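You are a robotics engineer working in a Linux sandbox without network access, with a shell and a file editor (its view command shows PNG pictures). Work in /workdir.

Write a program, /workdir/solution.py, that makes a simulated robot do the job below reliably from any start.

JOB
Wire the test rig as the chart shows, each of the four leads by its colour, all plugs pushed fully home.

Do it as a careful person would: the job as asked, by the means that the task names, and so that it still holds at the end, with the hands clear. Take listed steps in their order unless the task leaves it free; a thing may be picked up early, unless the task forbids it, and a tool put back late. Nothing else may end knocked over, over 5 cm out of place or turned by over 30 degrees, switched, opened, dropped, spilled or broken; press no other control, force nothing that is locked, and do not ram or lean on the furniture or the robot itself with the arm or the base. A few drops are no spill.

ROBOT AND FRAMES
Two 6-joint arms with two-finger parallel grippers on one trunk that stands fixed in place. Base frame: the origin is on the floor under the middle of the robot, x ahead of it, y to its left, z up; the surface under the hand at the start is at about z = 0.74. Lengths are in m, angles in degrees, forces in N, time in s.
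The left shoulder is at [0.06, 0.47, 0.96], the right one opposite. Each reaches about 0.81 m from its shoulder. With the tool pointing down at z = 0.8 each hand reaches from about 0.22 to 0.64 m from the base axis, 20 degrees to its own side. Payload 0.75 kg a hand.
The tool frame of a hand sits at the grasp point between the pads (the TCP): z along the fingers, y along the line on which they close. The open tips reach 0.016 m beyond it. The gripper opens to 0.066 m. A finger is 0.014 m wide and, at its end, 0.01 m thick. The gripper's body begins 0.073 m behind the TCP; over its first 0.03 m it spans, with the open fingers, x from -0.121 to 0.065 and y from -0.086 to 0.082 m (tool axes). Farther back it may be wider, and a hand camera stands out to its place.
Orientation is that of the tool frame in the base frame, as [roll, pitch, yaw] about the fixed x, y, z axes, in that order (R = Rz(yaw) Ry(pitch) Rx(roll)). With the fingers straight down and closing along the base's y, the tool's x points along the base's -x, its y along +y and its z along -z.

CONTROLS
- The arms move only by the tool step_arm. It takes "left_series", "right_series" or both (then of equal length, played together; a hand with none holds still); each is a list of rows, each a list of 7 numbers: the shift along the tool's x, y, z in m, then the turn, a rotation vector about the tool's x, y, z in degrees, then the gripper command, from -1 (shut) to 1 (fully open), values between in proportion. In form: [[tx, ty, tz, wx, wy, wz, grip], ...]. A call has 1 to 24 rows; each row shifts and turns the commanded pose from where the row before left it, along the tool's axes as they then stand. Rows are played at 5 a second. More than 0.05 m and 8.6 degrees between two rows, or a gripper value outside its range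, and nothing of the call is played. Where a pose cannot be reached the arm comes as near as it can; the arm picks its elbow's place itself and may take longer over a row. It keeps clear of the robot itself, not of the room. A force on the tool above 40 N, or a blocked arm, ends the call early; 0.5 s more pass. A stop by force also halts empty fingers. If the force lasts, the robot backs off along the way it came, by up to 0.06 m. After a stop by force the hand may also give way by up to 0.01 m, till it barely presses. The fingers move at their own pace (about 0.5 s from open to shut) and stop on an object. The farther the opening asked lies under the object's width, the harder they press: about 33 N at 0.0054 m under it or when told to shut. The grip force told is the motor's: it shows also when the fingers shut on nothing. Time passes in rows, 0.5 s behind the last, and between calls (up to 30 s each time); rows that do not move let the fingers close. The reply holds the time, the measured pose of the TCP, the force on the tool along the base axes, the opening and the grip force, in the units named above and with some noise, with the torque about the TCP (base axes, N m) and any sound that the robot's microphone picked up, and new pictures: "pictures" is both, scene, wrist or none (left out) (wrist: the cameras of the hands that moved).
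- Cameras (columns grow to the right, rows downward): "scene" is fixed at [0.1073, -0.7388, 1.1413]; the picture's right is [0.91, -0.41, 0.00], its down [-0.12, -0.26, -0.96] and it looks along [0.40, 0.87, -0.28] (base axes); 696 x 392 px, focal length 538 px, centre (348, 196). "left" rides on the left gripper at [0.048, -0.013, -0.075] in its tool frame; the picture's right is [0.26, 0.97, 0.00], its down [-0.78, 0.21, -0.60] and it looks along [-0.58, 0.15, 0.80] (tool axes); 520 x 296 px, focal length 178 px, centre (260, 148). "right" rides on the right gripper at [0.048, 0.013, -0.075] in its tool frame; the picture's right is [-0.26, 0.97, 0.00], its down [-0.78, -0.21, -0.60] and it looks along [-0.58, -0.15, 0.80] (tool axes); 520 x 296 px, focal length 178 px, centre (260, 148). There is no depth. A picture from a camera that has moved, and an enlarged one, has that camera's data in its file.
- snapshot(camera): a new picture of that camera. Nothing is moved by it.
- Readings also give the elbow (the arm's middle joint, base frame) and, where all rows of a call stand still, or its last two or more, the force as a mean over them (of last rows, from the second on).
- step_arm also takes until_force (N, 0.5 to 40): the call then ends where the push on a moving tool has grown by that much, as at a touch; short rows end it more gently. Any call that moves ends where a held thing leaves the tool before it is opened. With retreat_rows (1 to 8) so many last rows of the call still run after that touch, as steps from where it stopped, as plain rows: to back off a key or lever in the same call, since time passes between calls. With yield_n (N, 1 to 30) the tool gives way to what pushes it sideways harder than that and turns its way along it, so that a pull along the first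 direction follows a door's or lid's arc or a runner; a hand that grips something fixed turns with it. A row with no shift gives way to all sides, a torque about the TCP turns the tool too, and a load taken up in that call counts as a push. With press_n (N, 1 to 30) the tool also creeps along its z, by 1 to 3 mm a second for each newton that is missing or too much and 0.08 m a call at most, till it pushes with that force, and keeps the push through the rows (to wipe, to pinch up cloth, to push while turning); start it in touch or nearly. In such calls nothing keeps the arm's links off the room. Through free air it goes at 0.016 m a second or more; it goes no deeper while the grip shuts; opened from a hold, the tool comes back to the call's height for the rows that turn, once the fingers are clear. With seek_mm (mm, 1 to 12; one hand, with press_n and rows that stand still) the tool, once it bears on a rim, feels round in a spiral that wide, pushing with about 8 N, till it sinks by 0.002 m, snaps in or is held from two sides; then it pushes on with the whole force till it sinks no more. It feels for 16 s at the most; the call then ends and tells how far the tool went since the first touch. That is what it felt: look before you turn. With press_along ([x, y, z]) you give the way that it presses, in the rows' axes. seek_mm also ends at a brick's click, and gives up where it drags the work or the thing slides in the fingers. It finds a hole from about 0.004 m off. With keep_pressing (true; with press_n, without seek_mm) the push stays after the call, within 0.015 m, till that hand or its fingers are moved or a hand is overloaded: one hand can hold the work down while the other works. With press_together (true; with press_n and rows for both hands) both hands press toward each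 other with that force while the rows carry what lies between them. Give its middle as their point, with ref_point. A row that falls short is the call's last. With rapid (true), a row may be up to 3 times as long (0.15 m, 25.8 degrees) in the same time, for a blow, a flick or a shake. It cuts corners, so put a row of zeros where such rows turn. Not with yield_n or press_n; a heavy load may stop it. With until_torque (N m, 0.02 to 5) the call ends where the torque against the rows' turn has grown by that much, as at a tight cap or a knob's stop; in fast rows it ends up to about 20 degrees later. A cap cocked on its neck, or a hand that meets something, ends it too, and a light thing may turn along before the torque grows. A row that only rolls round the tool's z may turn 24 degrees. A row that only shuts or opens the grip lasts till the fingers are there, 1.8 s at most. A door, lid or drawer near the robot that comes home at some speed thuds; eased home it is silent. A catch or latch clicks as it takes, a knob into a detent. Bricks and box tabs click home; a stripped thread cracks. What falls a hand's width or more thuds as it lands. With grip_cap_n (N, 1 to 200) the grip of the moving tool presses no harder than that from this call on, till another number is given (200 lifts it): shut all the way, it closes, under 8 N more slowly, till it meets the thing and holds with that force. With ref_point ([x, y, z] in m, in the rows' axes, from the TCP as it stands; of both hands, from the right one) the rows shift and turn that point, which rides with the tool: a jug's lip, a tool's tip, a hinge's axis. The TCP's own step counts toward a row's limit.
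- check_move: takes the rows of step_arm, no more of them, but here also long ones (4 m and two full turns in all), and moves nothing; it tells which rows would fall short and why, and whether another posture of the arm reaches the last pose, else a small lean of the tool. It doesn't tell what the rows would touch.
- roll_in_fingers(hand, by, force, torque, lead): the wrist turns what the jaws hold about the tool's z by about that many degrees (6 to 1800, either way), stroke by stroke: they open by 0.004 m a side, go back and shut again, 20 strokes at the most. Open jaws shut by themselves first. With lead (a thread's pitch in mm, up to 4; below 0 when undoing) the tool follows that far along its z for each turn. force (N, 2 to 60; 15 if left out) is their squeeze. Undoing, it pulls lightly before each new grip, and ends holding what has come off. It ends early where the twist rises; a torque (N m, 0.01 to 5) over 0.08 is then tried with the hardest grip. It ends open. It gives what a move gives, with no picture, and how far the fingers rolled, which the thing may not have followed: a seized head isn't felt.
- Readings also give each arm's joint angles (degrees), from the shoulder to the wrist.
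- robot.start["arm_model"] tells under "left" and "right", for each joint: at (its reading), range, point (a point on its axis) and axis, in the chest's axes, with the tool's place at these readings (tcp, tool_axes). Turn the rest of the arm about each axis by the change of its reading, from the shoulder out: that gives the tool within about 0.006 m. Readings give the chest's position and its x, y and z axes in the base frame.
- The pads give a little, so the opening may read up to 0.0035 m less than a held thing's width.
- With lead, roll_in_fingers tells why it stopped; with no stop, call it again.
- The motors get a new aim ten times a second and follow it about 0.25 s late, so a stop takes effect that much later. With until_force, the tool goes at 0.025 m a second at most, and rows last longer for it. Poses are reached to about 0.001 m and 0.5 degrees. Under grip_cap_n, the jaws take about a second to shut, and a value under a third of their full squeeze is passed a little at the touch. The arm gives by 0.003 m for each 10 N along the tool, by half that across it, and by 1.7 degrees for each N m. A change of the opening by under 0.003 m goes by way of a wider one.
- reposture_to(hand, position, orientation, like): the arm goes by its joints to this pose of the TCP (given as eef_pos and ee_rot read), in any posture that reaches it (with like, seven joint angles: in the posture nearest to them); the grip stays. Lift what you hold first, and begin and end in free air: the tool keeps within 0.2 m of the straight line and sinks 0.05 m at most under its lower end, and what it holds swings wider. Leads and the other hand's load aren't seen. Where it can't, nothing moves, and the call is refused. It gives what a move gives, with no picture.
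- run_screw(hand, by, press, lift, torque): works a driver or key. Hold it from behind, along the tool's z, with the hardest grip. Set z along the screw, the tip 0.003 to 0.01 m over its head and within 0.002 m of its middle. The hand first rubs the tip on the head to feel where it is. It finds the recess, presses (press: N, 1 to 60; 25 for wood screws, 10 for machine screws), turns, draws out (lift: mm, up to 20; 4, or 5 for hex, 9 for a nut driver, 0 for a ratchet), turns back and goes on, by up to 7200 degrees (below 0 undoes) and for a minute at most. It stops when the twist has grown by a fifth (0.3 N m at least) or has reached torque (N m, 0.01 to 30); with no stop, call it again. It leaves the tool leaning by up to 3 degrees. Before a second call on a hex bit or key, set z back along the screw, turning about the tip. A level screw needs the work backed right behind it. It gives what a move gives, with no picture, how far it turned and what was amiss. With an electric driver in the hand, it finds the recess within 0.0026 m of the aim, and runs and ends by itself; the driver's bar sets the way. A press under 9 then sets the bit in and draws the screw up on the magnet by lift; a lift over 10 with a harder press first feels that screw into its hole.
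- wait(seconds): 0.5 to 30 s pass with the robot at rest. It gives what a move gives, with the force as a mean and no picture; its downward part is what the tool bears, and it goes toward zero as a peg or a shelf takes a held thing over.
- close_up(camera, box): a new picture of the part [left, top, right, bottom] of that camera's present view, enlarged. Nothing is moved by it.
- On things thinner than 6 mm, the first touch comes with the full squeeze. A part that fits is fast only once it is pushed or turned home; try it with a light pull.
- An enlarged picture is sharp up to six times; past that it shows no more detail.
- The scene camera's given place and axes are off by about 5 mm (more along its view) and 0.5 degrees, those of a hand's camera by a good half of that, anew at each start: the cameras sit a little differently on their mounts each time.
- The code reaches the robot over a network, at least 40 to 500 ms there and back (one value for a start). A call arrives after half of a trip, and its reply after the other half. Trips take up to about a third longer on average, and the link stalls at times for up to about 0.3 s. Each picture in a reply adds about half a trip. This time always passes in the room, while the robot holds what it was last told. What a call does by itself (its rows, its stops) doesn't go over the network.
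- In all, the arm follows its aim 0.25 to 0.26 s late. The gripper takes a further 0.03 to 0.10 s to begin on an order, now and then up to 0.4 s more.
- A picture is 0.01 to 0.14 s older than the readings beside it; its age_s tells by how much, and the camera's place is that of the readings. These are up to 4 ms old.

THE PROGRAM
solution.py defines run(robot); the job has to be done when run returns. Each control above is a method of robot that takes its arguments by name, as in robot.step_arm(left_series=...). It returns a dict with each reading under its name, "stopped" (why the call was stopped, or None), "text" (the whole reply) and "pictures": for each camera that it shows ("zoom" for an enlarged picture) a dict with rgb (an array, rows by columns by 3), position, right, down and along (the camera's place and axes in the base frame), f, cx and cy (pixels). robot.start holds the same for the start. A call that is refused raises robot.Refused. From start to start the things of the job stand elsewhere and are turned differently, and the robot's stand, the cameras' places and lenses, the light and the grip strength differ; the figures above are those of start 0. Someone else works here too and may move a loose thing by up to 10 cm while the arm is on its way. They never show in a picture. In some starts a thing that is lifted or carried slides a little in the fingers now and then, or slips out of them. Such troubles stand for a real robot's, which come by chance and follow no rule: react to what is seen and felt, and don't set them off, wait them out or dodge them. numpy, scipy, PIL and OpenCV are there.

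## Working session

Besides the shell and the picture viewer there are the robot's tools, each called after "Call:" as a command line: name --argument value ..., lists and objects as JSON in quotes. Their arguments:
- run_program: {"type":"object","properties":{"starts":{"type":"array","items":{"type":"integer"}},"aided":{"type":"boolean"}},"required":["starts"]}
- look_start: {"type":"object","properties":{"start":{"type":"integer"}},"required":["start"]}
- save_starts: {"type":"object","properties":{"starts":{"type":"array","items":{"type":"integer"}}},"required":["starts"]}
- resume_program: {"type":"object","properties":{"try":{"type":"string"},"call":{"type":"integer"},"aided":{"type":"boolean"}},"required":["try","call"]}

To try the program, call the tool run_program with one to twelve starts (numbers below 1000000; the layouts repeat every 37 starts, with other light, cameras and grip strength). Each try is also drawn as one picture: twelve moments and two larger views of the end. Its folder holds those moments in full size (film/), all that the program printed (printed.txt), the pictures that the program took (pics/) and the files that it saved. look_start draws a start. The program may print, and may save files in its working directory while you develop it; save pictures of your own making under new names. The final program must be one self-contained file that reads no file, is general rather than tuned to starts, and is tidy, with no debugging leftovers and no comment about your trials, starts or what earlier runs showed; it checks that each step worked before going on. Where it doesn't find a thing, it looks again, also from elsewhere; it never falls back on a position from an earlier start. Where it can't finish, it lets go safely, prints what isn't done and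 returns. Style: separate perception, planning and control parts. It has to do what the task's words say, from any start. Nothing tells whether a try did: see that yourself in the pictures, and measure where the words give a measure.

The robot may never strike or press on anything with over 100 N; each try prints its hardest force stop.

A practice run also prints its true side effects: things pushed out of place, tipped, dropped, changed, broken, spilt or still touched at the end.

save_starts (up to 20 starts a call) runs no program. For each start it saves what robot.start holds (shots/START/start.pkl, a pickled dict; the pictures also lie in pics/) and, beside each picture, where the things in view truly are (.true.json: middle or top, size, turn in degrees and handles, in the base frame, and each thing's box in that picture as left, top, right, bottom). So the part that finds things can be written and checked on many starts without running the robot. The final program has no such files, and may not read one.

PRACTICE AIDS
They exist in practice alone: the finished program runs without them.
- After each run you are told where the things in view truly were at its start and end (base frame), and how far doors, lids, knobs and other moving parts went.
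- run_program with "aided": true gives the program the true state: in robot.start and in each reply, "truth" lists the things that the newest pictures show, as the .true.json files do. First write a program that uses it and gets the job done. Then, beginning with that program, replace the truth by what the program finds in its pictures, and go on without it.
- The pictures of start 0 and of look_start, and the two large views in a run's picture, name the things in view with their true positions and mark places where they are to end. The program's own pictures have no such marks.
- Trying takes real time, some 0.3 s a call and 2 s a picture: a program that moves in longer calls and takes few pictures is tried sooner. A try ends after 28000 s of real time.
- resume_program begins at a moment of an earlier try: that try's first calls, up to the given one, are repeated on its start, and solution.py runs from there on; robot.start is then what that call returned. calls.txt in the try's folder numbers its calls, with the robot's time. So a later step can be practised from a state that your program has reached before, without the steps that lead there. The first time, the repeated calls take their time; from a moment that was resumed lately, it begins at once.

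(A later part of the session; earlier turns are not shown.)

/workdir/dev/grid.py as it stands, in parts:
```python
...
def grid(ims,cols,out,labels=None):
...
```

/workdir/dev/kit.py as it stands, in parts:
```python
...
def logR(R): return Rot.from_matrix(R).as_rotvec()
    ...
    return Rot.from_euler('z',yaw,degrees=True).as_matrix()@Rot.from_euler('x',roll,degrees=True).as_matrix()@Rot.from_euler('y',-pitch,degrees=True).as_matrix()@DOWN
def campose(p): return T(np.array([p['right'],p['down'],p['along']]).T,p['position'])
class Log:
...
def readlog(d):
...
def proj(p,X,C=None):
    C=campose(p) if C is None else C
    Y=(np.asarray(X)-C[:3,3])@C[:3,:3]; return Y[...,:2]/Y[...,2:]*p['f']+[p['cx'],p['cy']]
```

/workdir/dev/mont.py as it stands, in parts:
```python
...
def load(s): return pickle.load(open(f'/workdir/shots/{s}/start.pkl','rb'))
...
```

Call:
run_program --starts '[0]'

```text
start 0: the program ran to its end; ended at 67 s after 46 calls; force stops 0; side effects: none; picture: runs/004_start0/film.png
truly, at the start (base frame, m): red test lead middle [0.322, 0.224, 0.743]; red banana plug middle [0.403, 0.304, 0.745], turned -62.0 degrees; red banana plug middle [0.433, 0.247, 0.745], turned -62.0 degrees; black test lead middle [0.28, 0.035, 0.743]; black banana plug middle [0.355, 0.121, 0.745], turned -58.0 degrees; black banana plug middle [0.391, 0.067, 0.745], turned -57.0 degrees; white test lead middle [0.229, 0.05, 0.775]; white wide plug middle [0.325, 0.071, 0.744], turned -98.0 degrees; white narrow plug middle [0.323, 0.0, 0.744], turned -101.0 degrees; orange test lead middle [0.269, -0.094, 0.742]; orange wide plug middle [0.381, -0.074, 0.744], turned -91.0 degrees; orange narrow plug middle [0.369, -0.13, 0.743], turned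 -90.0 degrees; black contact bar middle [0.385, 0.44, 0.751], turned -90.0 degrees; yellow torch module middle [0.45, 0.44, 0.751], turned -90.0 degrees; small mid-frame middle [0.371, -0.436, 0.754], turned -90.0 degrees; green charger board middle [0.385, 0.51, 0.755], turned -90.0 degrees
truly, at the end (base frame, m): red test lead middle [0.322, 0.224, 0.743]; red banana plug middle [0.403, 0.304, 0.745], turned -62.0 degrees; red banana plug middle [0.433, 0.247, 0.745], turned -62.0 degrees; black test lead middle [0.28, 0.035, 0.743]; black banana plug middle [0.355, 0.121, 0.745], turned -58.0 degrees; black banana plug middle [0.391, 0.067, 0.745], turned -57.0 degrees; white test lead middle [0.23, 0.051, 0.775]; white wide plug middle [0.327, 0.071, 0.744], turned -99.0 degrees; white narrow plug middle [0.325, 0.001, 0.744], turned -102.0 degrees; orange test lead middle [0.269, -0.094, 0.742]; orange wide plug middle [0.381, -0.074, 0.744], turned -91.0 degrees; orange narrow plug middle [0.369, -0.13, 0.743], turned -90.0 degrees; black contact bar middle [0.385, 0.44, 0.751], turned -90.0 degrees; yellow torch module middle [0.45, 0.44, 0.751], turned -90.0 degrees; green charger board middle [0.385, 0.51, 0.755], turned -90.0 degrees; blue charge display middle [0.45, 0.5, 0.75], turned -90.0 degrees
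left [0.475, 0.21, 0.765] 0 45 [0.4153 0.223  0.8301] [ -3.3798   4.3    -10.2462   0.9128   0.4072   0.0225] []
left [0.475, 0.21, 0.765] -25 40 [0.417  0.2514 0.8464] [-0.3453  1.6109  3.4733 -0.2125 -0.4526  0.3   ] []
left [0.475, 0.21, 0.765] 20 40 [0.4047 0.1982 0.8464] [-0.8261 -2.5623 -4.4267  0.2881  0.1043  0.4571] []
left [0.475, 0.21, 0.765] 0 10 [0.4507 0.223  0.8795] [ 0.4439  0.6    -4.7721  0.0991  0.3998  0.2177] []
left [0.475, 0.08, 0.765] 0 45 [0.4153 0.093  0.8301] [-1.6798 -3.1    -3.7462 -0.0706 -0.1001 -0.2706] []
left [0.475, 0.08, 0.765] -25 40 [0.417  0.1214 0.8464] [ 1.1547 -0.2891  9.3733 -1.0541 -0.6091 -0.1725] []
left [0.475, 0.08, 0.765] 20 40 [0.4047 0.0682 0.8464] [-1.8261 -1.6623 -3.4267  0.1814  0.1727  0.093 ] []
left [0.475, 0.08, 0.765] 0 10 [0.4507 0.093  0.8795] [ 2.6439  0.     -1.2721 -0.197  -0.2    -0.0344] []
left [0.465, -0.05, 0.765] 0 45 [ 0.4053 -0.037   0.8301] [ 1.5202 -2.2    -4.0462 -0.354  -0.0994 -0.1532] []
left [0.465, -0.05, 0.765] -25 40 [ 0.407  -0.0086  0.8464] [-0.0453 -1.8891 15.6733 -1.8674 -0.3279 -0.2709] []
right [0.46, -0.18, 0.775] 0 45 [ 0.4003 -0.193   0.8401] [-2.7798 -3.     -8.4462 -1.1845  0.8134  0.0895] []
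right [0.46, -0.18, 0.775] -25 40 [ 0.391  -0.1622  0.8564] [-0.1333  0.7469 -4.8267 -0.9863  0.2488  0.1661] []
right [0.46, -0.18, 0.775] 20 40 [ 0.3986 -0.2162  0.8564] [ 1.6664 -1.5943  6.8733  0.2756 -0.5385  0.4639] []
right [0.46, -0.18, 0.775] 0 10 [ 0.4357 -0.193   0.8895] [ 3.1439 -0.7    -4.2721 -0.4929  0.4991 -0.289 ] []
right [0.465, -0.05, 0.765] 0 45 [ 0.4053 -0.063   0.8301] [-0.1798 -1.1    -6.7462 -0.3528  0.1015  0.1461] []
right [0.465, -0.05, 0.765] -25 40 [ 0.396  -0.0322  0.8464] [-1.3333  0.1469 -6.7267 -0.539   0.4727 -0.4797] []
right [0.465, -0.05, 0.765] 20 40 [ 0.4036 -0.0862  0.8464] [ 2.8664 -1.0943 10.9733  0.8849 -0.848   0.3448] []
right [0.465, -0.05, 0.765] 0 10 [ 0.4407 -0.063   0.8795] [ 2.7439 -1.1    -5.2721 -0.7868  0.5007 -0.0424] []
```

```bash
cd /workdir; cat > dev/show.py <<'E'
import sys; sys.path.insert(0,'/workdir/dev')
from kit import *; from grid import grid
import glob
def pics(run):
    d=glob.glob(f'/workdir/runs/{run}*')[0]; out=[]
    for i,(n,k,r) in enumerate(readlog(d)):
        for c,p in r['pictures'].items():
            p=dict(p); p['cam']=k.get('camera',c); p['zoom']=c=='zoom'; p['call']=i; p['r']=r; out.append(p)
    return out
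if __name__=='__main__':
    P=pics(sys.argv[1]); sel=eval(sys.argv[2]) if len(sys.argv)>2 else range(len(P))
    cols=int(sys.argv[3]) if len(sys.argv)>3 else 4; flip=len(sys.argv)>4
    print(len(P))
    sel=[i for i in sel if i<len(P)]
    def im(p):
        a=p['rgb'][:,:,::-1]
        if p['cam']=='scene': a=cv2.resize(a,(520,293),interpolation=cv2.INTER_AREA)
        elif flip: a=a[::-1,::-1]
        return a
    grid([im(P[i]) for i in sel],cols,'/workdir/view/g.png',[f"{i} c{P[i]['call']} {P[i]['cam']}" for i in sel])
E
python3 dev/show.py 004 "range(3,23)" 4 f; cp view/g.png view/g1.png;  python3 dev/show.py 004 "range(23,43)" 4 f
```

```text
43
43
```

View /workdir/view/g1.png

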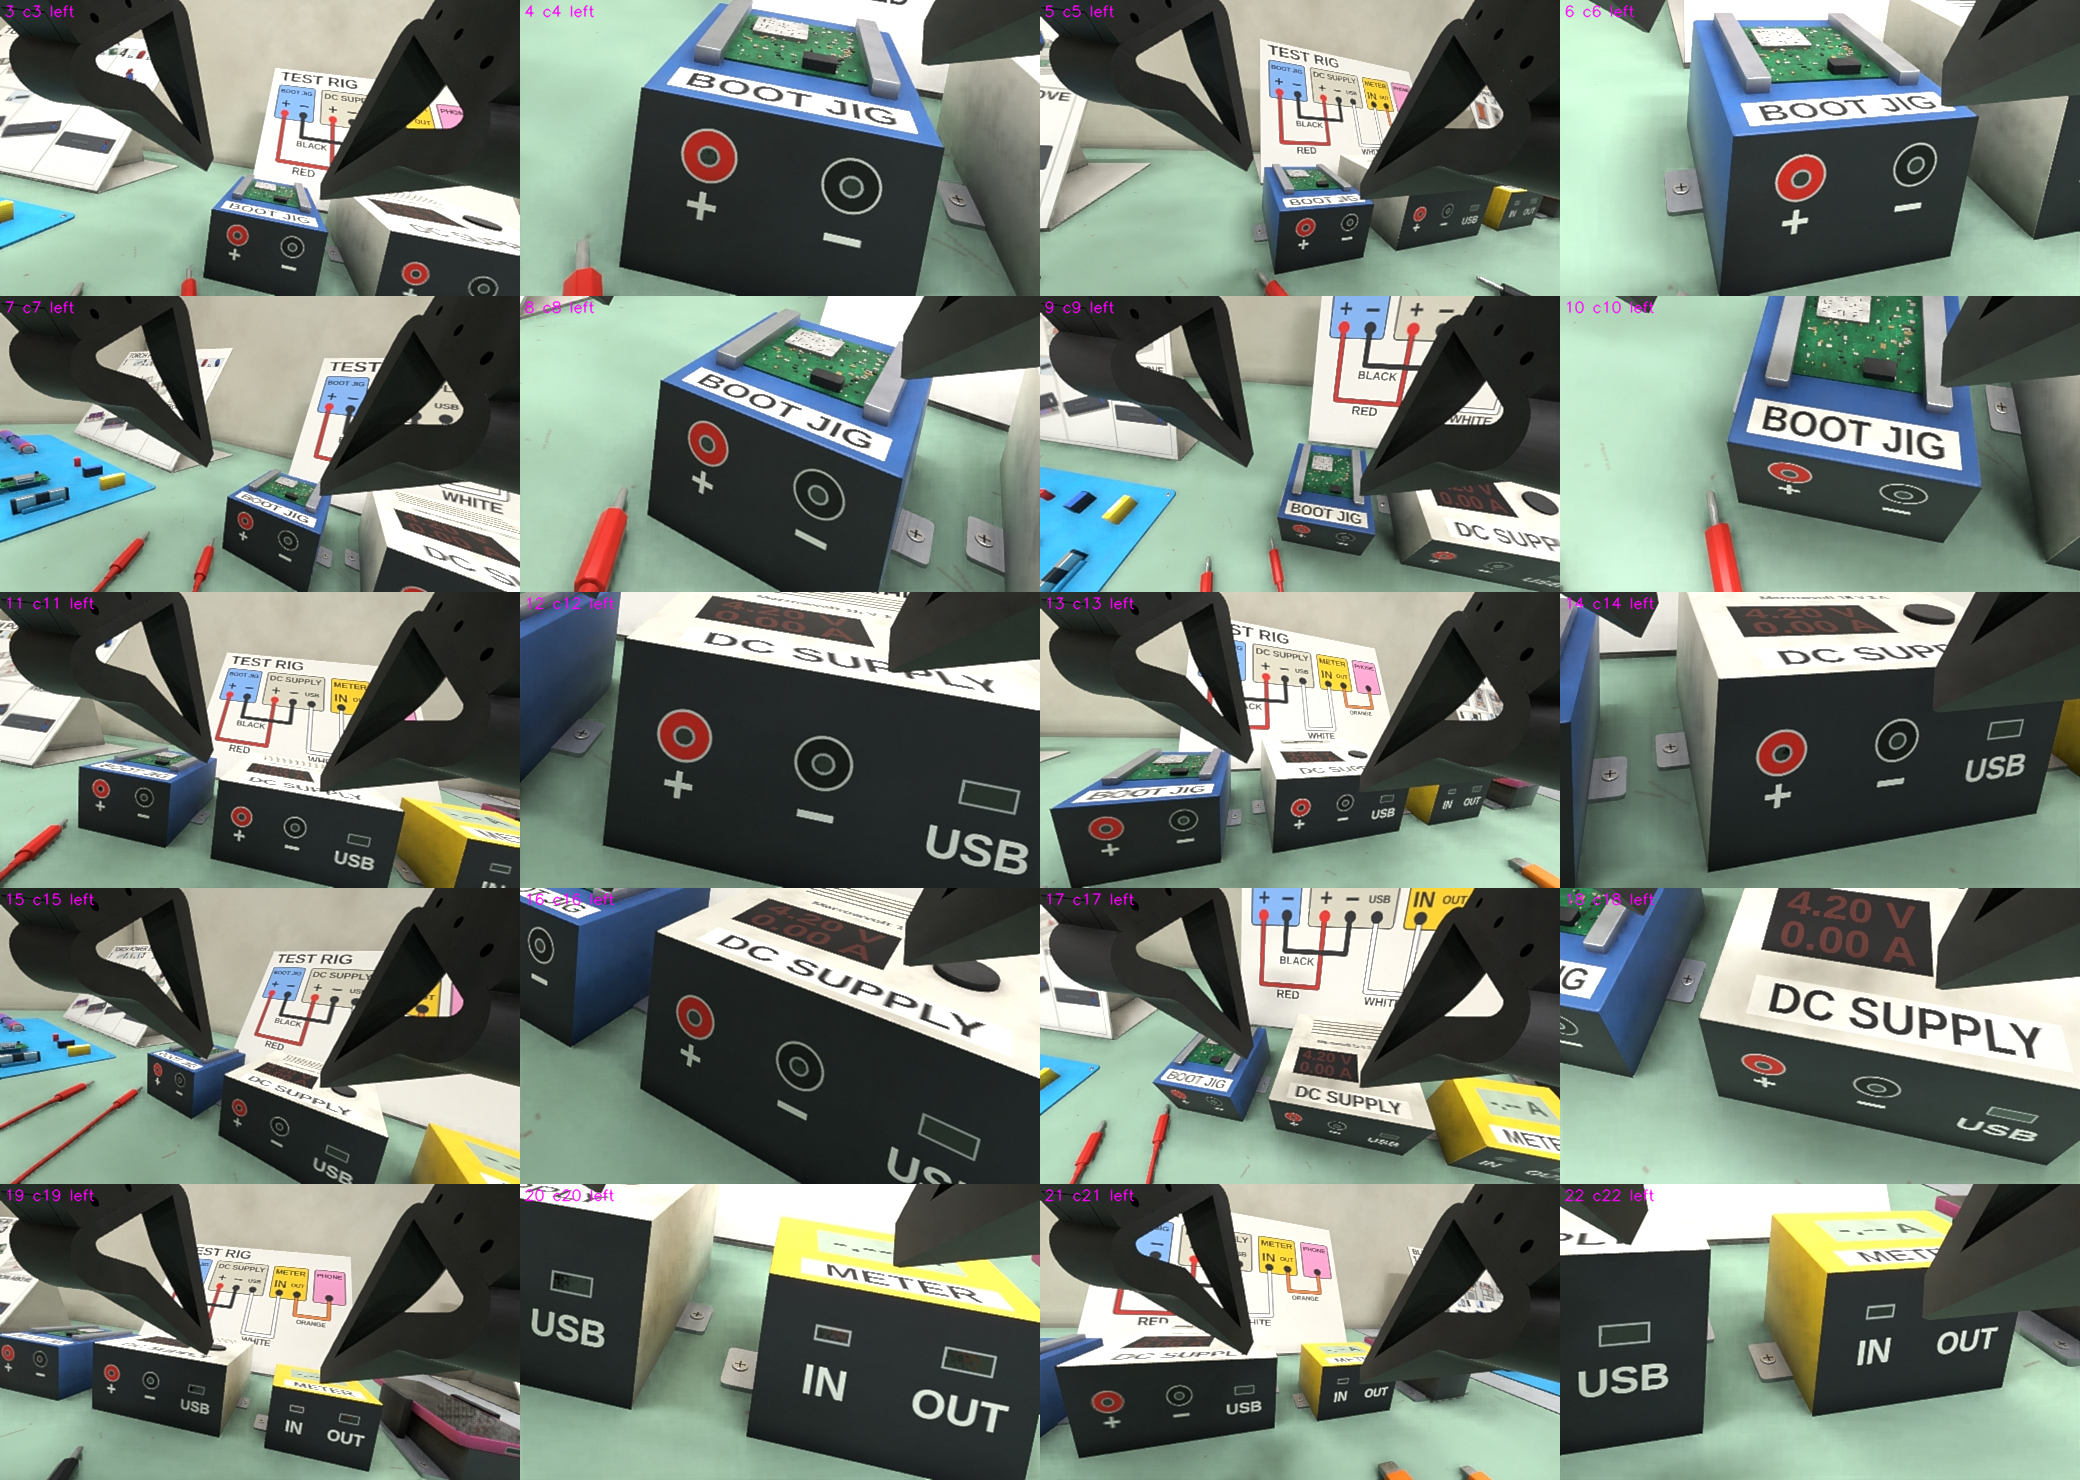

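View /workdir/view/g.png

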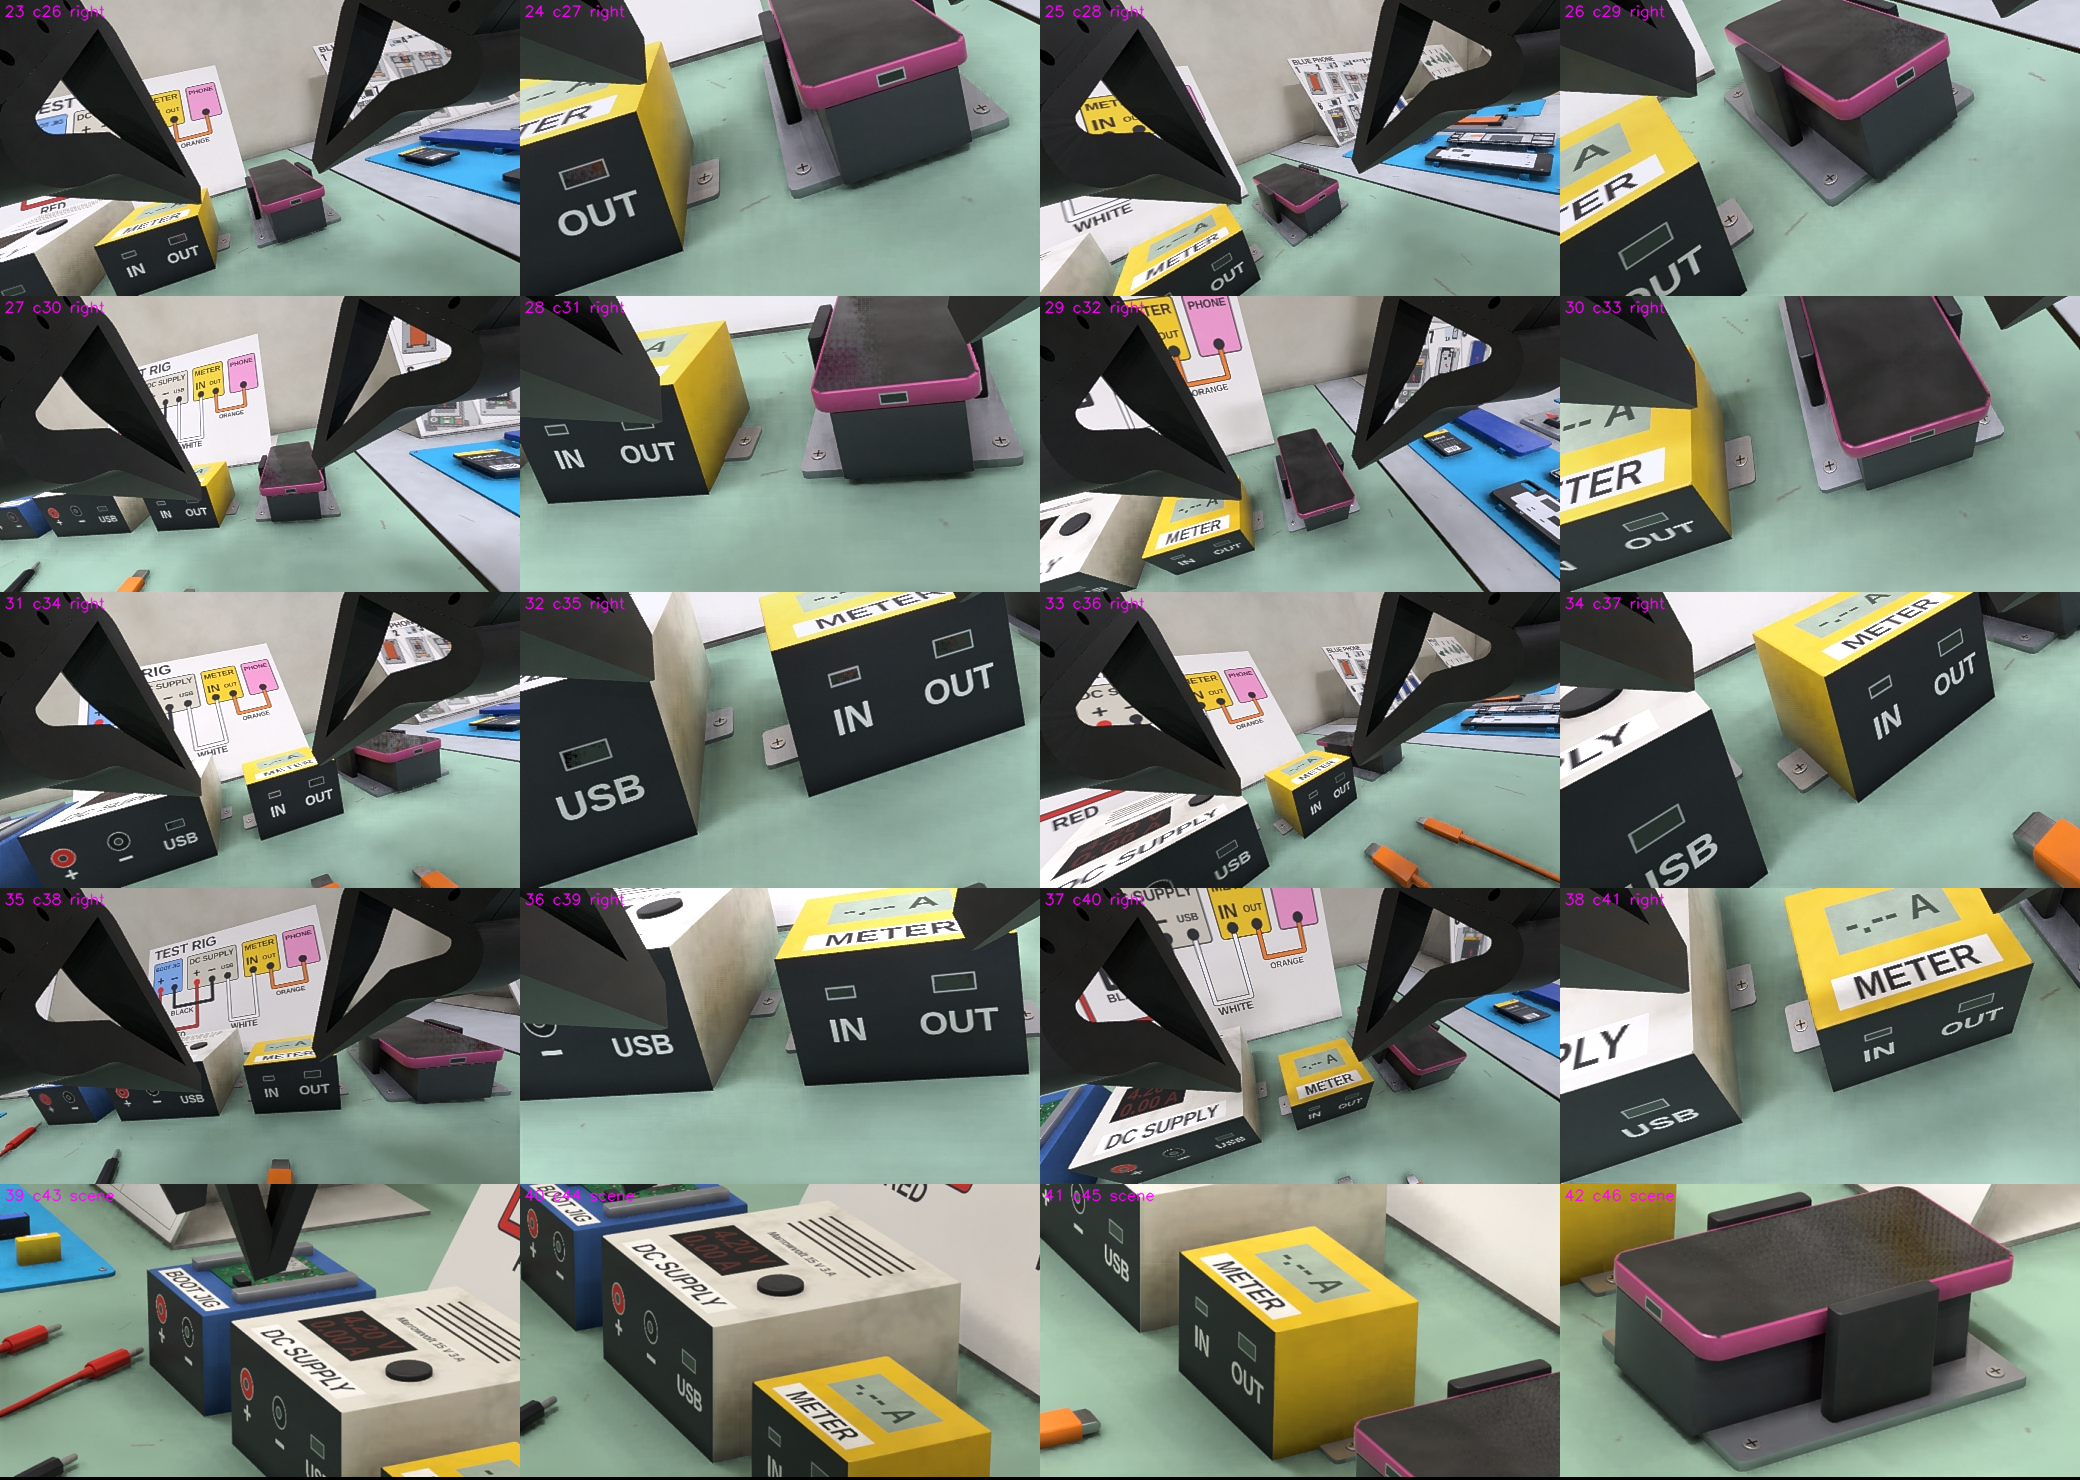

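```bash
cd /workdir; cat > dev/ba0.py <<'E'
import sys; sys.path.insert(0,'/workdir/dev')
from show import *
from scipy.optimize import least_squares
P=pics('004')
# montage coordinates (flipped tiles)
L={'jig':{4:dict(TL=(642,87),TR=(943,147),BL=(620,267),a=(709,155),b=(851,185)),
 6:dict(TL=(1733,136),TR=(1978,115),BR=(1950,256),BL=(1722,294),a=(1800,178),b=(1914,164),KL=(1692,20)),
 8:dict(TL=(660,380),TR=(908,475),BL=(648,514),a=(707,443),b=(819,494)),
 10:dict(TL=(1727,441),TR=(1981,488),BR=(1943,542),BL=(1738,502),a=(1790,472),b=(1903,495)),
 39:dict(TL=(148,1271),BL=(150,1381),BR=(205,1416),TR=(202,1303),KR=(376,1293),a=(157,1306),b=(187,1333))},
 'sup':{12:dict(TL=(617,639),BL=(603,845),a=(684,736),b=(823,763),c=(989,796)),
 14:dict(TL=(1718,679),BL=(1708,871),BR=(2037,813),a=(1781,753),b=(1896,740),c=(2005,729)),
 16:dict(TL=(656,930),BL=(640,1088),a=(694,1017),b=(800,1066),c=(949,1137)),
 18:dict(TL=(1700,1012),BL=(1719,1095),BR=(2046,1164),a=(1763,1065),b=(1877,1089),c=(2012,1114)),
 40:dict(TL=(603,1236),BL=(604,1368),BR=(714,1462),TR=(714,1326),KR=(962,1284),a=(618,1297),b=(650,1328),c=(688,1361))},
 'met':{20:dict(TL=(765,1274),BL=(747,1437),a=(832,1335),b=(969,1361)),
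 32:dict(TL=(771,652),BL=(808,796),BR=(1025,725),a=(844,676),b=(952,643)),
 34:dict(TL=(1826,676),BL=(1858,801),BR=(1995,696),TR=(1985,596),a=(1880,687),b=(1950,643),KL=(1753,635)),
 36:dict(TL=(775,959),BL=(805,1085),BR=(1029,1074),TR=(1018,938),a=(840,992),b=(953,982)),
 38:dict(TL=(1815,1030),BL=(1834,1091),BR=(2012,1032),TR=(2033,964),a=(1878,1034),b=(1976,1004)),
 41:dict(TL=(1180,1251),BL=(1179,1372),BR=(1273,1459),TR=(1275,1332),KR=(1418,1301),KL=(1316,1226),a=(1201,1306),b=(1247,1344))}}
def uv(i,q):
    x,y=q[0]%520+.5,q[1]%296+.5
    return np.array([x,y])*696/520 if P[i]['cam']=='scene' else np.array([520-x,296-y])
out={}
for d,V in L.items():
    ids=list(V)
    def pts(s):
        w,h,dp,z,a,b,c=s
        return dict(TL=(0,w/2,h),TR=(0,-w/2,h),BL=(0,w/2,0),BR=(0,-w/2,0),KL=(dp,w/2,h),KR=(dp,-w/2,h),a=(0,a,z),b=(0,b,z),c=(0,c,z))
    def cam(x,k):
        C=campose(P[ids[k]]); e=x[10+6*k:16+6*k]; return T(rv(e[3:])@C[:3,:3],C[:3,3]+e[:3])
    def res(x):
        D=T(rv([0,0,x[9]]),[x[7],x[8],0.74]); p=pts(x[:7]); r=[]
        for k,i in enumerate(ids):
            C=inv(D)@cam(x,k); e=x[10+6*k:16+6*k]; sc=P[i]['cam']=='scene'
            for n,q in V[i].items(): r+=list(proj(P[i],p[n],C)-uv(i,q))
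            r+=list(e[:3]/(0.005 if sc else .012))+list(e[3:]/(0.008 if sc else 0.06))
        return np.r_[r,x[6]*.01]
    x=np.r_[.07,.05,.08,.035,.017,-.017,-.03,.48,{'jig':.21,'sup':.08,'met':-.05}[d],0,np.zeros(6*len(ids))]
    s=least_squares(res,x,x_scale=.01); x=s.x; print(d,x[:7]*1000,x[7:9],np.degrees(x[9]),s.cost)
    for k,i in enumerate(ids):
        print('  ',i,x[10+6*k:13+6*k]*1000,np.degrees(x[13+6*k:16+6*k])); out[d,i]=inv(T(rv([0,0,x[9]]),[x[7],x[8],0.74]))@cam(x,k)
    out[d]=x[:10]
pickle.dump(out,open('/workdir/dev/ba0.pkl','wb'))
E
python3 dev/ba0.py
```

```text
jig [ 86.8804  60.0604  99.5189  42.8448  21.2247 -20.6536   0.    ] [0.4586 0.2223] 0.07051305282891183 304.13889865212076
   4 [ 2.0264 19.3834 10.9066] [ 2.6928 -0.7887 -4.1952]
   6 [ 2.9391 19.1942 11.8982] [ 3.5909 -2.1902 -2.9446]
   8 [ 0.394  20.111  13.8891] [ 2.9286  0.9043 -4.9524]
   10 [ 0.9362 19.3533 12.7719] [ 3.1679  0.5109 -3.7259]
   39 [ -1.093  -13.5489 -41.668 ] [ 2.5035 -1.3467 -0.0393]
sup [126.482   66.782  127.4681  40.8896  43.4445   4.9956 -37.6686] [0.4485 0.0624] 1.0795901450590648 74.84418011317115
   12 [ 8.289   2.5384 10.997 ] [ 2.8108  4.1076 -3.4654]
   14 [ 0.4192 -1.8469  5.1321] [ 4.001   0.5203 -1.1336]
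   16 [-1.9943  8.7195  5.1491] [ 1.4957  1.3047 -3.178 ]
   18 [-4.1141  7.0767 -4.1725] [ 1.8862  0.0174 -2.4517]
   40 [-0.4513 -2.8625 -6.8138] [ 0.3662 -0.5739  0.136 ]
met [ 84.1618  54.8632  65.3505  39.5788  20.3091 -19.6056  -0.    ] [ 0.4566 -0.0843] -0.5138290938957567 53.62221341276755
   20 [ 0.9442 -1.4943  1.524 ] [ 4.4585 -1.977  -1.0612]
   32 [-6.7361  7.4474 -0.0898] [2.046  0.5921 0.7044]
   34 [-2.5393  7.9497  1.7154] [ 1.5049 -0.8911  0.8784]
   36 [-9.5518  5.7435  2.1444] [1.8781 0.9771 1.1247]
   38 [-1.7801  2.3091  0.1422] [ 2.147  -1.7756 -0.9654]
   41 [ 3.4137 -3.8117 -5.3714] [ 0.5831  0.1577 -0.4715]
```

```bash
cd /workdir; sed -i 's/BR=(205,1416),TR=(202,1303),KR/KR/' dev/ba0.py; sed -i 's/    for k,i in enumerate(ids):\n        print/X/' dev/ba0.py; cat >> dev/ba0.py <<'E'
E
sed -i "s/s=least_squares(res,x,x_scale=.01); x=s.x;/s=least_squares(res,x,x_scale=.01,loss='soft_l1'); x=s.x; print(np.round(s.fun,1));/" dev/ba0.py; python3 dev/ba0.py
```

```text
[ -0.3  -0.1  -0.4   0.3   0.1   0.2   0.3  -0.3   0.4  -0.2  -0.2   0.   -0.    1.   -0.8  -1.   -0.4  -0.2   0.1  -0.2   0.1   1.3   1.2  -4.9   0.2   0.6  -0.1   0.2
  -2.9   0.   -0.    0.    0.1   0.9  -1.   -1.    0.7   0.7   1.5  -1.7  -0.1  -0.8  -0.6   0.2  -1.9   1.2  -0.2   0.2   0.2   1.1  -0.1  -1.3  -0.1  -0.3  -0.9   0.
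   0.8  -0.6  -0.9   0.3   0.8  -0.3   0.2   1.2  -0.4   0.2   0.1   0.9  -0.   -1.2  -0.6  -0.3  -0.5 -19.9   0.   -0.3   5.8   5.7  -0.1   0.7   0.4  -0.2  -0.4   0.2
  -0.6  -0.2  -0. ]
jig [ 83.2144  55.6526  98.7931  39.739   20.1289 -19.6954  -0.    ] [0.4509 0.2053] -0.2837436453723517 48.642036082018194
   4 [-2.5768  0.2198 -0.5187] [ 3.3302 -2.7612 -3.6089]
   6 [-0.0391  0.5353  1.1683] [ 3.2039 -3.413  -3.4208]
   8 [-2.5931  2.6467  1.9973] [ 3.726  -0.3305 -4.3456]
   10 [-5.2968  2.9607  1.2202] [ 3.0407 -0.0508 -4.1455]
   39 [ 1.8384 -1.1048 -1.8505] [ 0.0725 -0.2857 -0.0962]
[ -2.    0.4  -0.    0.3   2.7  -1.1   0.4  -0.7  -0.4   0.8   0.4  -0.    0.6   1.    0.5  -0.9  -0.2   0.   -0.    0.1   0.   -0.1   0.4   0.   -0.1  -0.4  -0.    0.4
  -0.1  -0.    0.2   1.1  -0.3  -0.5   0.5   0.4  -0.1  -0.2  -0.8   0.2   0.   -0.5   0.2   0.1  -0.3   0.3   0.1   0.7  -0.1  -0.8   0.3  -5.7   0.4   0.1  -0.   -0.7
  -0.7   0.8  -0.2   2.    0.2   0.   -0.3   0.4  -0.2   0.7  -0.   -0.8  -0.7   0.6  -0.6 -10.3  -1.7   2.6  -0.2   0.6  -0.1  -0.7   0.8   3.    1.2  -1.1   1.8  -0.9
   0.1  -0.3  -0.6   0.2  -0.8   0.   -0. ]
sup [127.6337  65.8254 127.0809  39.9686  43.7503   4.5954 -38.5201] [0.4498 0.0611] 0.6867708911209418 33.71790342620726
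   12 [ 4.6079 -0.4526  6.894 ] [ 3.4517  1.812  -3.0443]
   14 [-0.9787 -0.5274  2.0375] [ 3.7311 -1.0143 -1.8005]
   16 [-4.0028  3.9159  1.2246] [ 2.4614 -0.2268 -2.5919]
   18 [-3.5962  5.2577 -2.0469] [ 2.2745 -0.0241 -2.9103]
   40 [ 0.6862 -1.3601 -2.8683] [ 0.0835 -0.3668  0.0171]
[-0.7 -0.3  0.2  0.   1.1  0.1 -0.3  0.1  0.2 -0.3  0.2  1.3 -0.4 -0.3  0.1  0.2 -0.  -0.2 -0.   0.3  0.1  0.2 -0.1 -0.6 -0.5  0.4  0.   0.6  0.3  0.3  0.  -0.9 -0.1
 -0.5 -0.  -1.5  6.9  4.1 -0.5  0.8  0.1 -0.4 -0.7  1.6 -0.3  0.5  0.   0.5 -0.4  0.2 -0.  -0.7  0.5  0.7  0.2 -0.5 -0.   3.4 -0.7 -0.1  0.  -0.5 -0.7  0.4  0.1  0.6
  0.3  0.4 -1.  -1.3  0.1  0.1 -0.3 -0.7 -0.6 -0.2  0.8  0.8  1.6  1.3 -0.1  0.  -0.1  0.7 -0.5 -0.2 -0.4  1.1  0.2 -3.  -0.9  0.2 -0.3 -0.2  1.5  0.1 -1.6  0.   2.
 -0.7  0.3  0.9  0.6 -0.4 -0.6  0.6  0.2 -1.   0. ]
met [ 83.4055  54.8166  65.2977  39.3894  20.0785 -19.4803   0.    ] [ 0.4563 -0.0852] -0.2843680015258339 30.47128824982713
   20 [ 2.3037 -3.1875  1.9754] [ 4.5275 -1.4889 -0.9333]
   32 [-5.6039  5.0588  0.1129] [2.1854 0.944  1.0586]
   34 [-3.5023  6.1391  0.541 ] [ 1.8047 -1.357   0.8287]
   36 [-8.3036  4.5104  1.2769] [2.0081 1.0655 1.2191]
   38 [-1.0713  0.4536 -1.003 ] [ 2.2523 -1.6068 -0.7693]
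   41 [ 2.8002 -2.2279 -2.8488] [ 0.2846  0.0775 -0.4783]
```

```bash
cd /workdir; cat > dev/ba1.py <<'E'
import sys; sys.path.insert(0,'/workdir/dev')
from show import *
from scipy.optimize import least_squares
from scipy.ndimage import map_coordinates, gaussian_filter1d
P=pics('004'); B=pickle.load(open('/workdir/dev/ba0.pkl','rb'))
def seg(a,b,n,out,ch,kind=0):
    t=np.linspace(.06,.94,n)[:,None]; a=np.array(a,float);b=np.array(b,float)
    return [(a+(b-a)*u,(b-a)/np.linalg.norm(b-a),np.array(out,float),ch,kind) for u in t]
def ring(y,z,r,n): return [(np.array([0,y+r*np.cos(a),z+r*np.sin(a)]),np.array([0,-np.sin(a),np.cos(a)]),np.array([0,np.cos(a),np.sin(a)]),1,1) for a in np.arange(n)*2*np.pi/n]
def rect(y,z,w,h): return seg((0,y-w/2,z+h/2),(0,y+w/2,z+h/2),8,(0,0,1),1,1)+seg((0,y-w/2,z-h/2),(0,y+w/2,z-h/2),8,(0,0,1),1,1)+seg((0,y-w/2,z-h/4),(0,y-w/2,z+h/4),4,(0,1,0),1,1)+seg((0,y+w/2,z-h/4),(0,y+w/2,z+h/4),4,(0,1,0),1,1)
def model(d,s):
    w,h,z,a,b,c,r1,r2,wa,ha,wc,hc=s
    m=seg((0,-w/2,h),(0,w/2,h),30,(0,0,1),0)+seg((0,-w/2,0),(0,w/2,0),30,(0,0,-1),0)+seg((0,w/2,0),(0,w/2,h),20,(0,1,0),0)+seg((0,-w/2,0),(0,-w/2,h),20,(0,-1,0),0)
    if d!='met': m+=ring(a,z,r1,24)+ring(b,z,r1,24)+ring(a,z,r2,12)+ring(b,z,r2,12)
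    if d=='sup': m+=rect(c,z,wa,ha)
    if d=='met': m+=rect(a,z,wc,hc)+rect(b,z,wa,ha)
    return [np.array(x) for x in zip(*m)]
def measure(p,C,M,R):
    X,t,o,ch,kind=M; u=proj(p,X,C); tu=proj(p,X+t*1e-4,C)-u; tu/=np.linalg.norm(tu,axis=1)[:,None]
    n=np.c_[-tu[:,1],tu[:,0]]; n*=np.sign(((proj(p,X+o*1e-4,C)-u)*n).sum(1))[:,None]
    im=p['rgb'].astype(float); chans=[im.max(2),im[...,1]]
    d=np.arange(-R-3,R+3.01,.25); pr=np.zeros((len(X),len(d)))
    for c in(0,1):
        k=ch==c
        for a in(-1,0,1):
            q=u[k,None]+n[k,None]*d[:,None]+tu[k,None]*a-.5
            pr[k]+=map_coordinates(chans[c],[q[...,1],q[...,0]],order=1,cval=np.nan)/3
    resp=np.where(kind[:,None]==0,gaussian_filter1d(pr,3,order=1,axis=1)*8,-gaussian_filter1d(pr,5,order=2,axis=1)*60)
    resp=np.nan_to_num(resp)[:,12:-12]; d=d[12:-12]
    j=np.clip(resp.argmax(1),1,len(d)-2); i=np.arange(len(X)); a,b,c=resp[i,j-1],resp[i,j],resp[i,j+1]
    off=d[j]+np.clip(.5*(a-c)/(a-2*b+c-1e-9),-1,1)*.25
    return u+n*off[:,None],n,(b>12)&(np.abs(off)<R-.3)
out={}
for d in('jig','sup','met'):
    ids=[k[1] for k in B if isinstance(k,tuple) and k[0]==d]; x0=B[d]
    s=np.r_[x0[0],x0[1],x0[3:7],.0075,.003,.0145,.0065,.0105,.005]; Cs=[B[d,i] for i in ids]
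    for R in(7,5,3,2,2):
        M=model(d,s); ms=[measure(P[i],C,M,R) for i,C in zip(ids,Cs)]
        def cams(x): return [T(rv(x[15+6*k:18+6*k]),x[12+6*k:15+6*k])@C for k,C in enumerate(Cs)]
        def res(x):
            X=model(d,x[:12])[0]
            return np.concatenate([(((proj(P[i],X,C)-q)*n).sum(1))[ok] for i,C,(q,n,ok) in zip(ids,cams(x),ms)]+[(x[:12]-s)*10,[(x[2]-.040)*1e6*0+ (x[3]-x[4]-.04)*1e6],x[12:]*10])
        r=least_squares(res,np.r_[s,np.zeros(6*len(ids))],x_scale=.01,loss='cauchy',f_scale=R/5,max_nfev=15); s=r.x[:12]; Cs=cams(r.x)
    print(d,s*1000,np.median(np.abs(r.fun)))
    out[d]=s; ims=[]
    for i,C in zip(ids,Cs):
        out[d,i]=C
        yy,zz=np.meshgrid(np.arange(.07,-.07,-.0002)-.0001,np.arange(.07,-.005,-.0002)-.0001)
        q=(proj(P[i],np.dstack([0*yy,yy,zz]),C)-.5).astype(np.float32)
        ims.append(cv2.remap(P[i]['rgb'],q[...,0],q[...,1],cv2.INTER_CUBIC)[:,:,::-1])
        print('   ',i,C[:3,3]*1000,(P[i]['position']-C[:3,3]),np.degrees(logR(C[:3,:3]@campose(P[i])[:3,:3].T)))
    a=np.array(ims).astype(float); a[a.sum(-1)==0]=np.nan
    out[d,'im']=np.nan_to_num(np.nanmedian(a,0)).astype(np.uint8)
pickle.dump(out,open('/workdir/dev/ba1.pkl','wb'))
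ims=[]
for d in('jig','sup','met'):
    im=cv2.resize(out[d,'im'],None,fx=2,fy=2,interpolation=cv2.INTER_CUBIC)
    for y in range(-70,71,5):
        x=int((70-y)*10); cv2.line(im,(x,0),(x,749),(255,0,255) if y%10==0 else (120,0,120),1); cv2.putText(im,str(y),(x+1,735),0,.4,(0,0,255),1)
    for z in range(0,71,5):
        y=int((70-z)*10); cv2.line(im,(0,y),(1399,y),(255,0,255) if z%10==0 else (120,0,120),1); cv2.putText(im,str(z),(2,y-2),0,.4,(0,0,255),1)
    ims.append(im[200:])
grid(ims,1,'/workdir/view/g.png')
E
time python3 dev/ba1.py 2>&1 | grep -v Warn
```

```text
jig [ 83.9504  55.8803  39.8472  19.9952 -20.0048   0.       7.7353   2.8192  14.5      6.5     10.5      5.    ] 0.07168245901322945
    4 [-121.4828    0.4345  118.3514] [0.4534 0.2064 0.7398] [ 3.3181 -2.5881 -3.092 ]
    6 [-113.0375   70.1444  129.3329] [0.4501 0.2037 0.7395] [ 2.6754 -3.4272 -3.6578]
    8 [-125.0208  -46.6642  138.7658] [0.4562 0.207  0.7382] [ 3.7019 -1.4145 -2.917 ]
    10 [-68.0591   8.0399 210.1443] [0.4573 0.2029 0.7384] [ 3.0926 -0.2955 -3.9481]
    39 [-345.6592 -949.0701  404.6129] [0.453  0.2103 0.7367] [ 0.0145  0.2137 -0.3975]
sup [129.5131  65.6474  39.6539  43.879    3.879  -40.1752   7.6588   2.8089  13.9604   6.3607  10.5      5.    ] 0.10677979759370561
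    12 [-125.0054   21.8251  112.9625] [0.455  0.0621 0.7397] [ 3.5031 -2.402  -2.6697]
    14 [-117.1749   87.325   124.6079] [0.4532 0.0573 0.7404] [ 3.2432 -2.5295 -3.0379]
    16 [-126.362   -32.6007  137.2417] [0.4581 0.0614 0.7408] [ 3.5212 -1.5021 -2.2893]
    18 [-68.5733  22.3416 206.3361] [0.4569 0.0581 0.7397] [ 3.0513 -0.8219 -3.3982]
    40 [-345.4627 -800.6395  405.1511] [0.4528 0.0618 0.7361] [-0.1047  0.207  -0.4469]
met [ 83.5451  55.2881  39.2899  19.8967 -20.1033  -0.       7.5      3.      13.9672   6.3244  10.2271   4.3424] 0.07007782705584054
    20 [-138.9096   38.661   112.3783] [ 0.4575 -0.0869  0.7399] [ 3.211  -2.6409 -1.9922]
    32 [-144.8097   40.4383  114.792 ] [ 0.4637 -0.0895  0.7412] [2.3297 0.2328 1.2508]
    34 [-133.9611  105.0994  137.9294] [ 0.4576 -0.0895  0.7394] [ 2.2129 -1.0369  0.6692]
    36 [-147.7646  -13.2184  122.6845] [ 0.4653 -0.0881  0.7401] [2.4956 0.6233 1.4433]
    38 [-79.2535  39.6796 208.1896] [ 0.4575 -0.0877  0.7424] [ 1.6756 -1.7876 -1.085 ]
    41 [-341.2448 -652.9844  399.4489] [ 0.4485 -0.0858  0.7419] [ 0.1397  0.2029 -0.2799]
real	0m12.945s
user	0m20.057s
sys	0m0.510s
```

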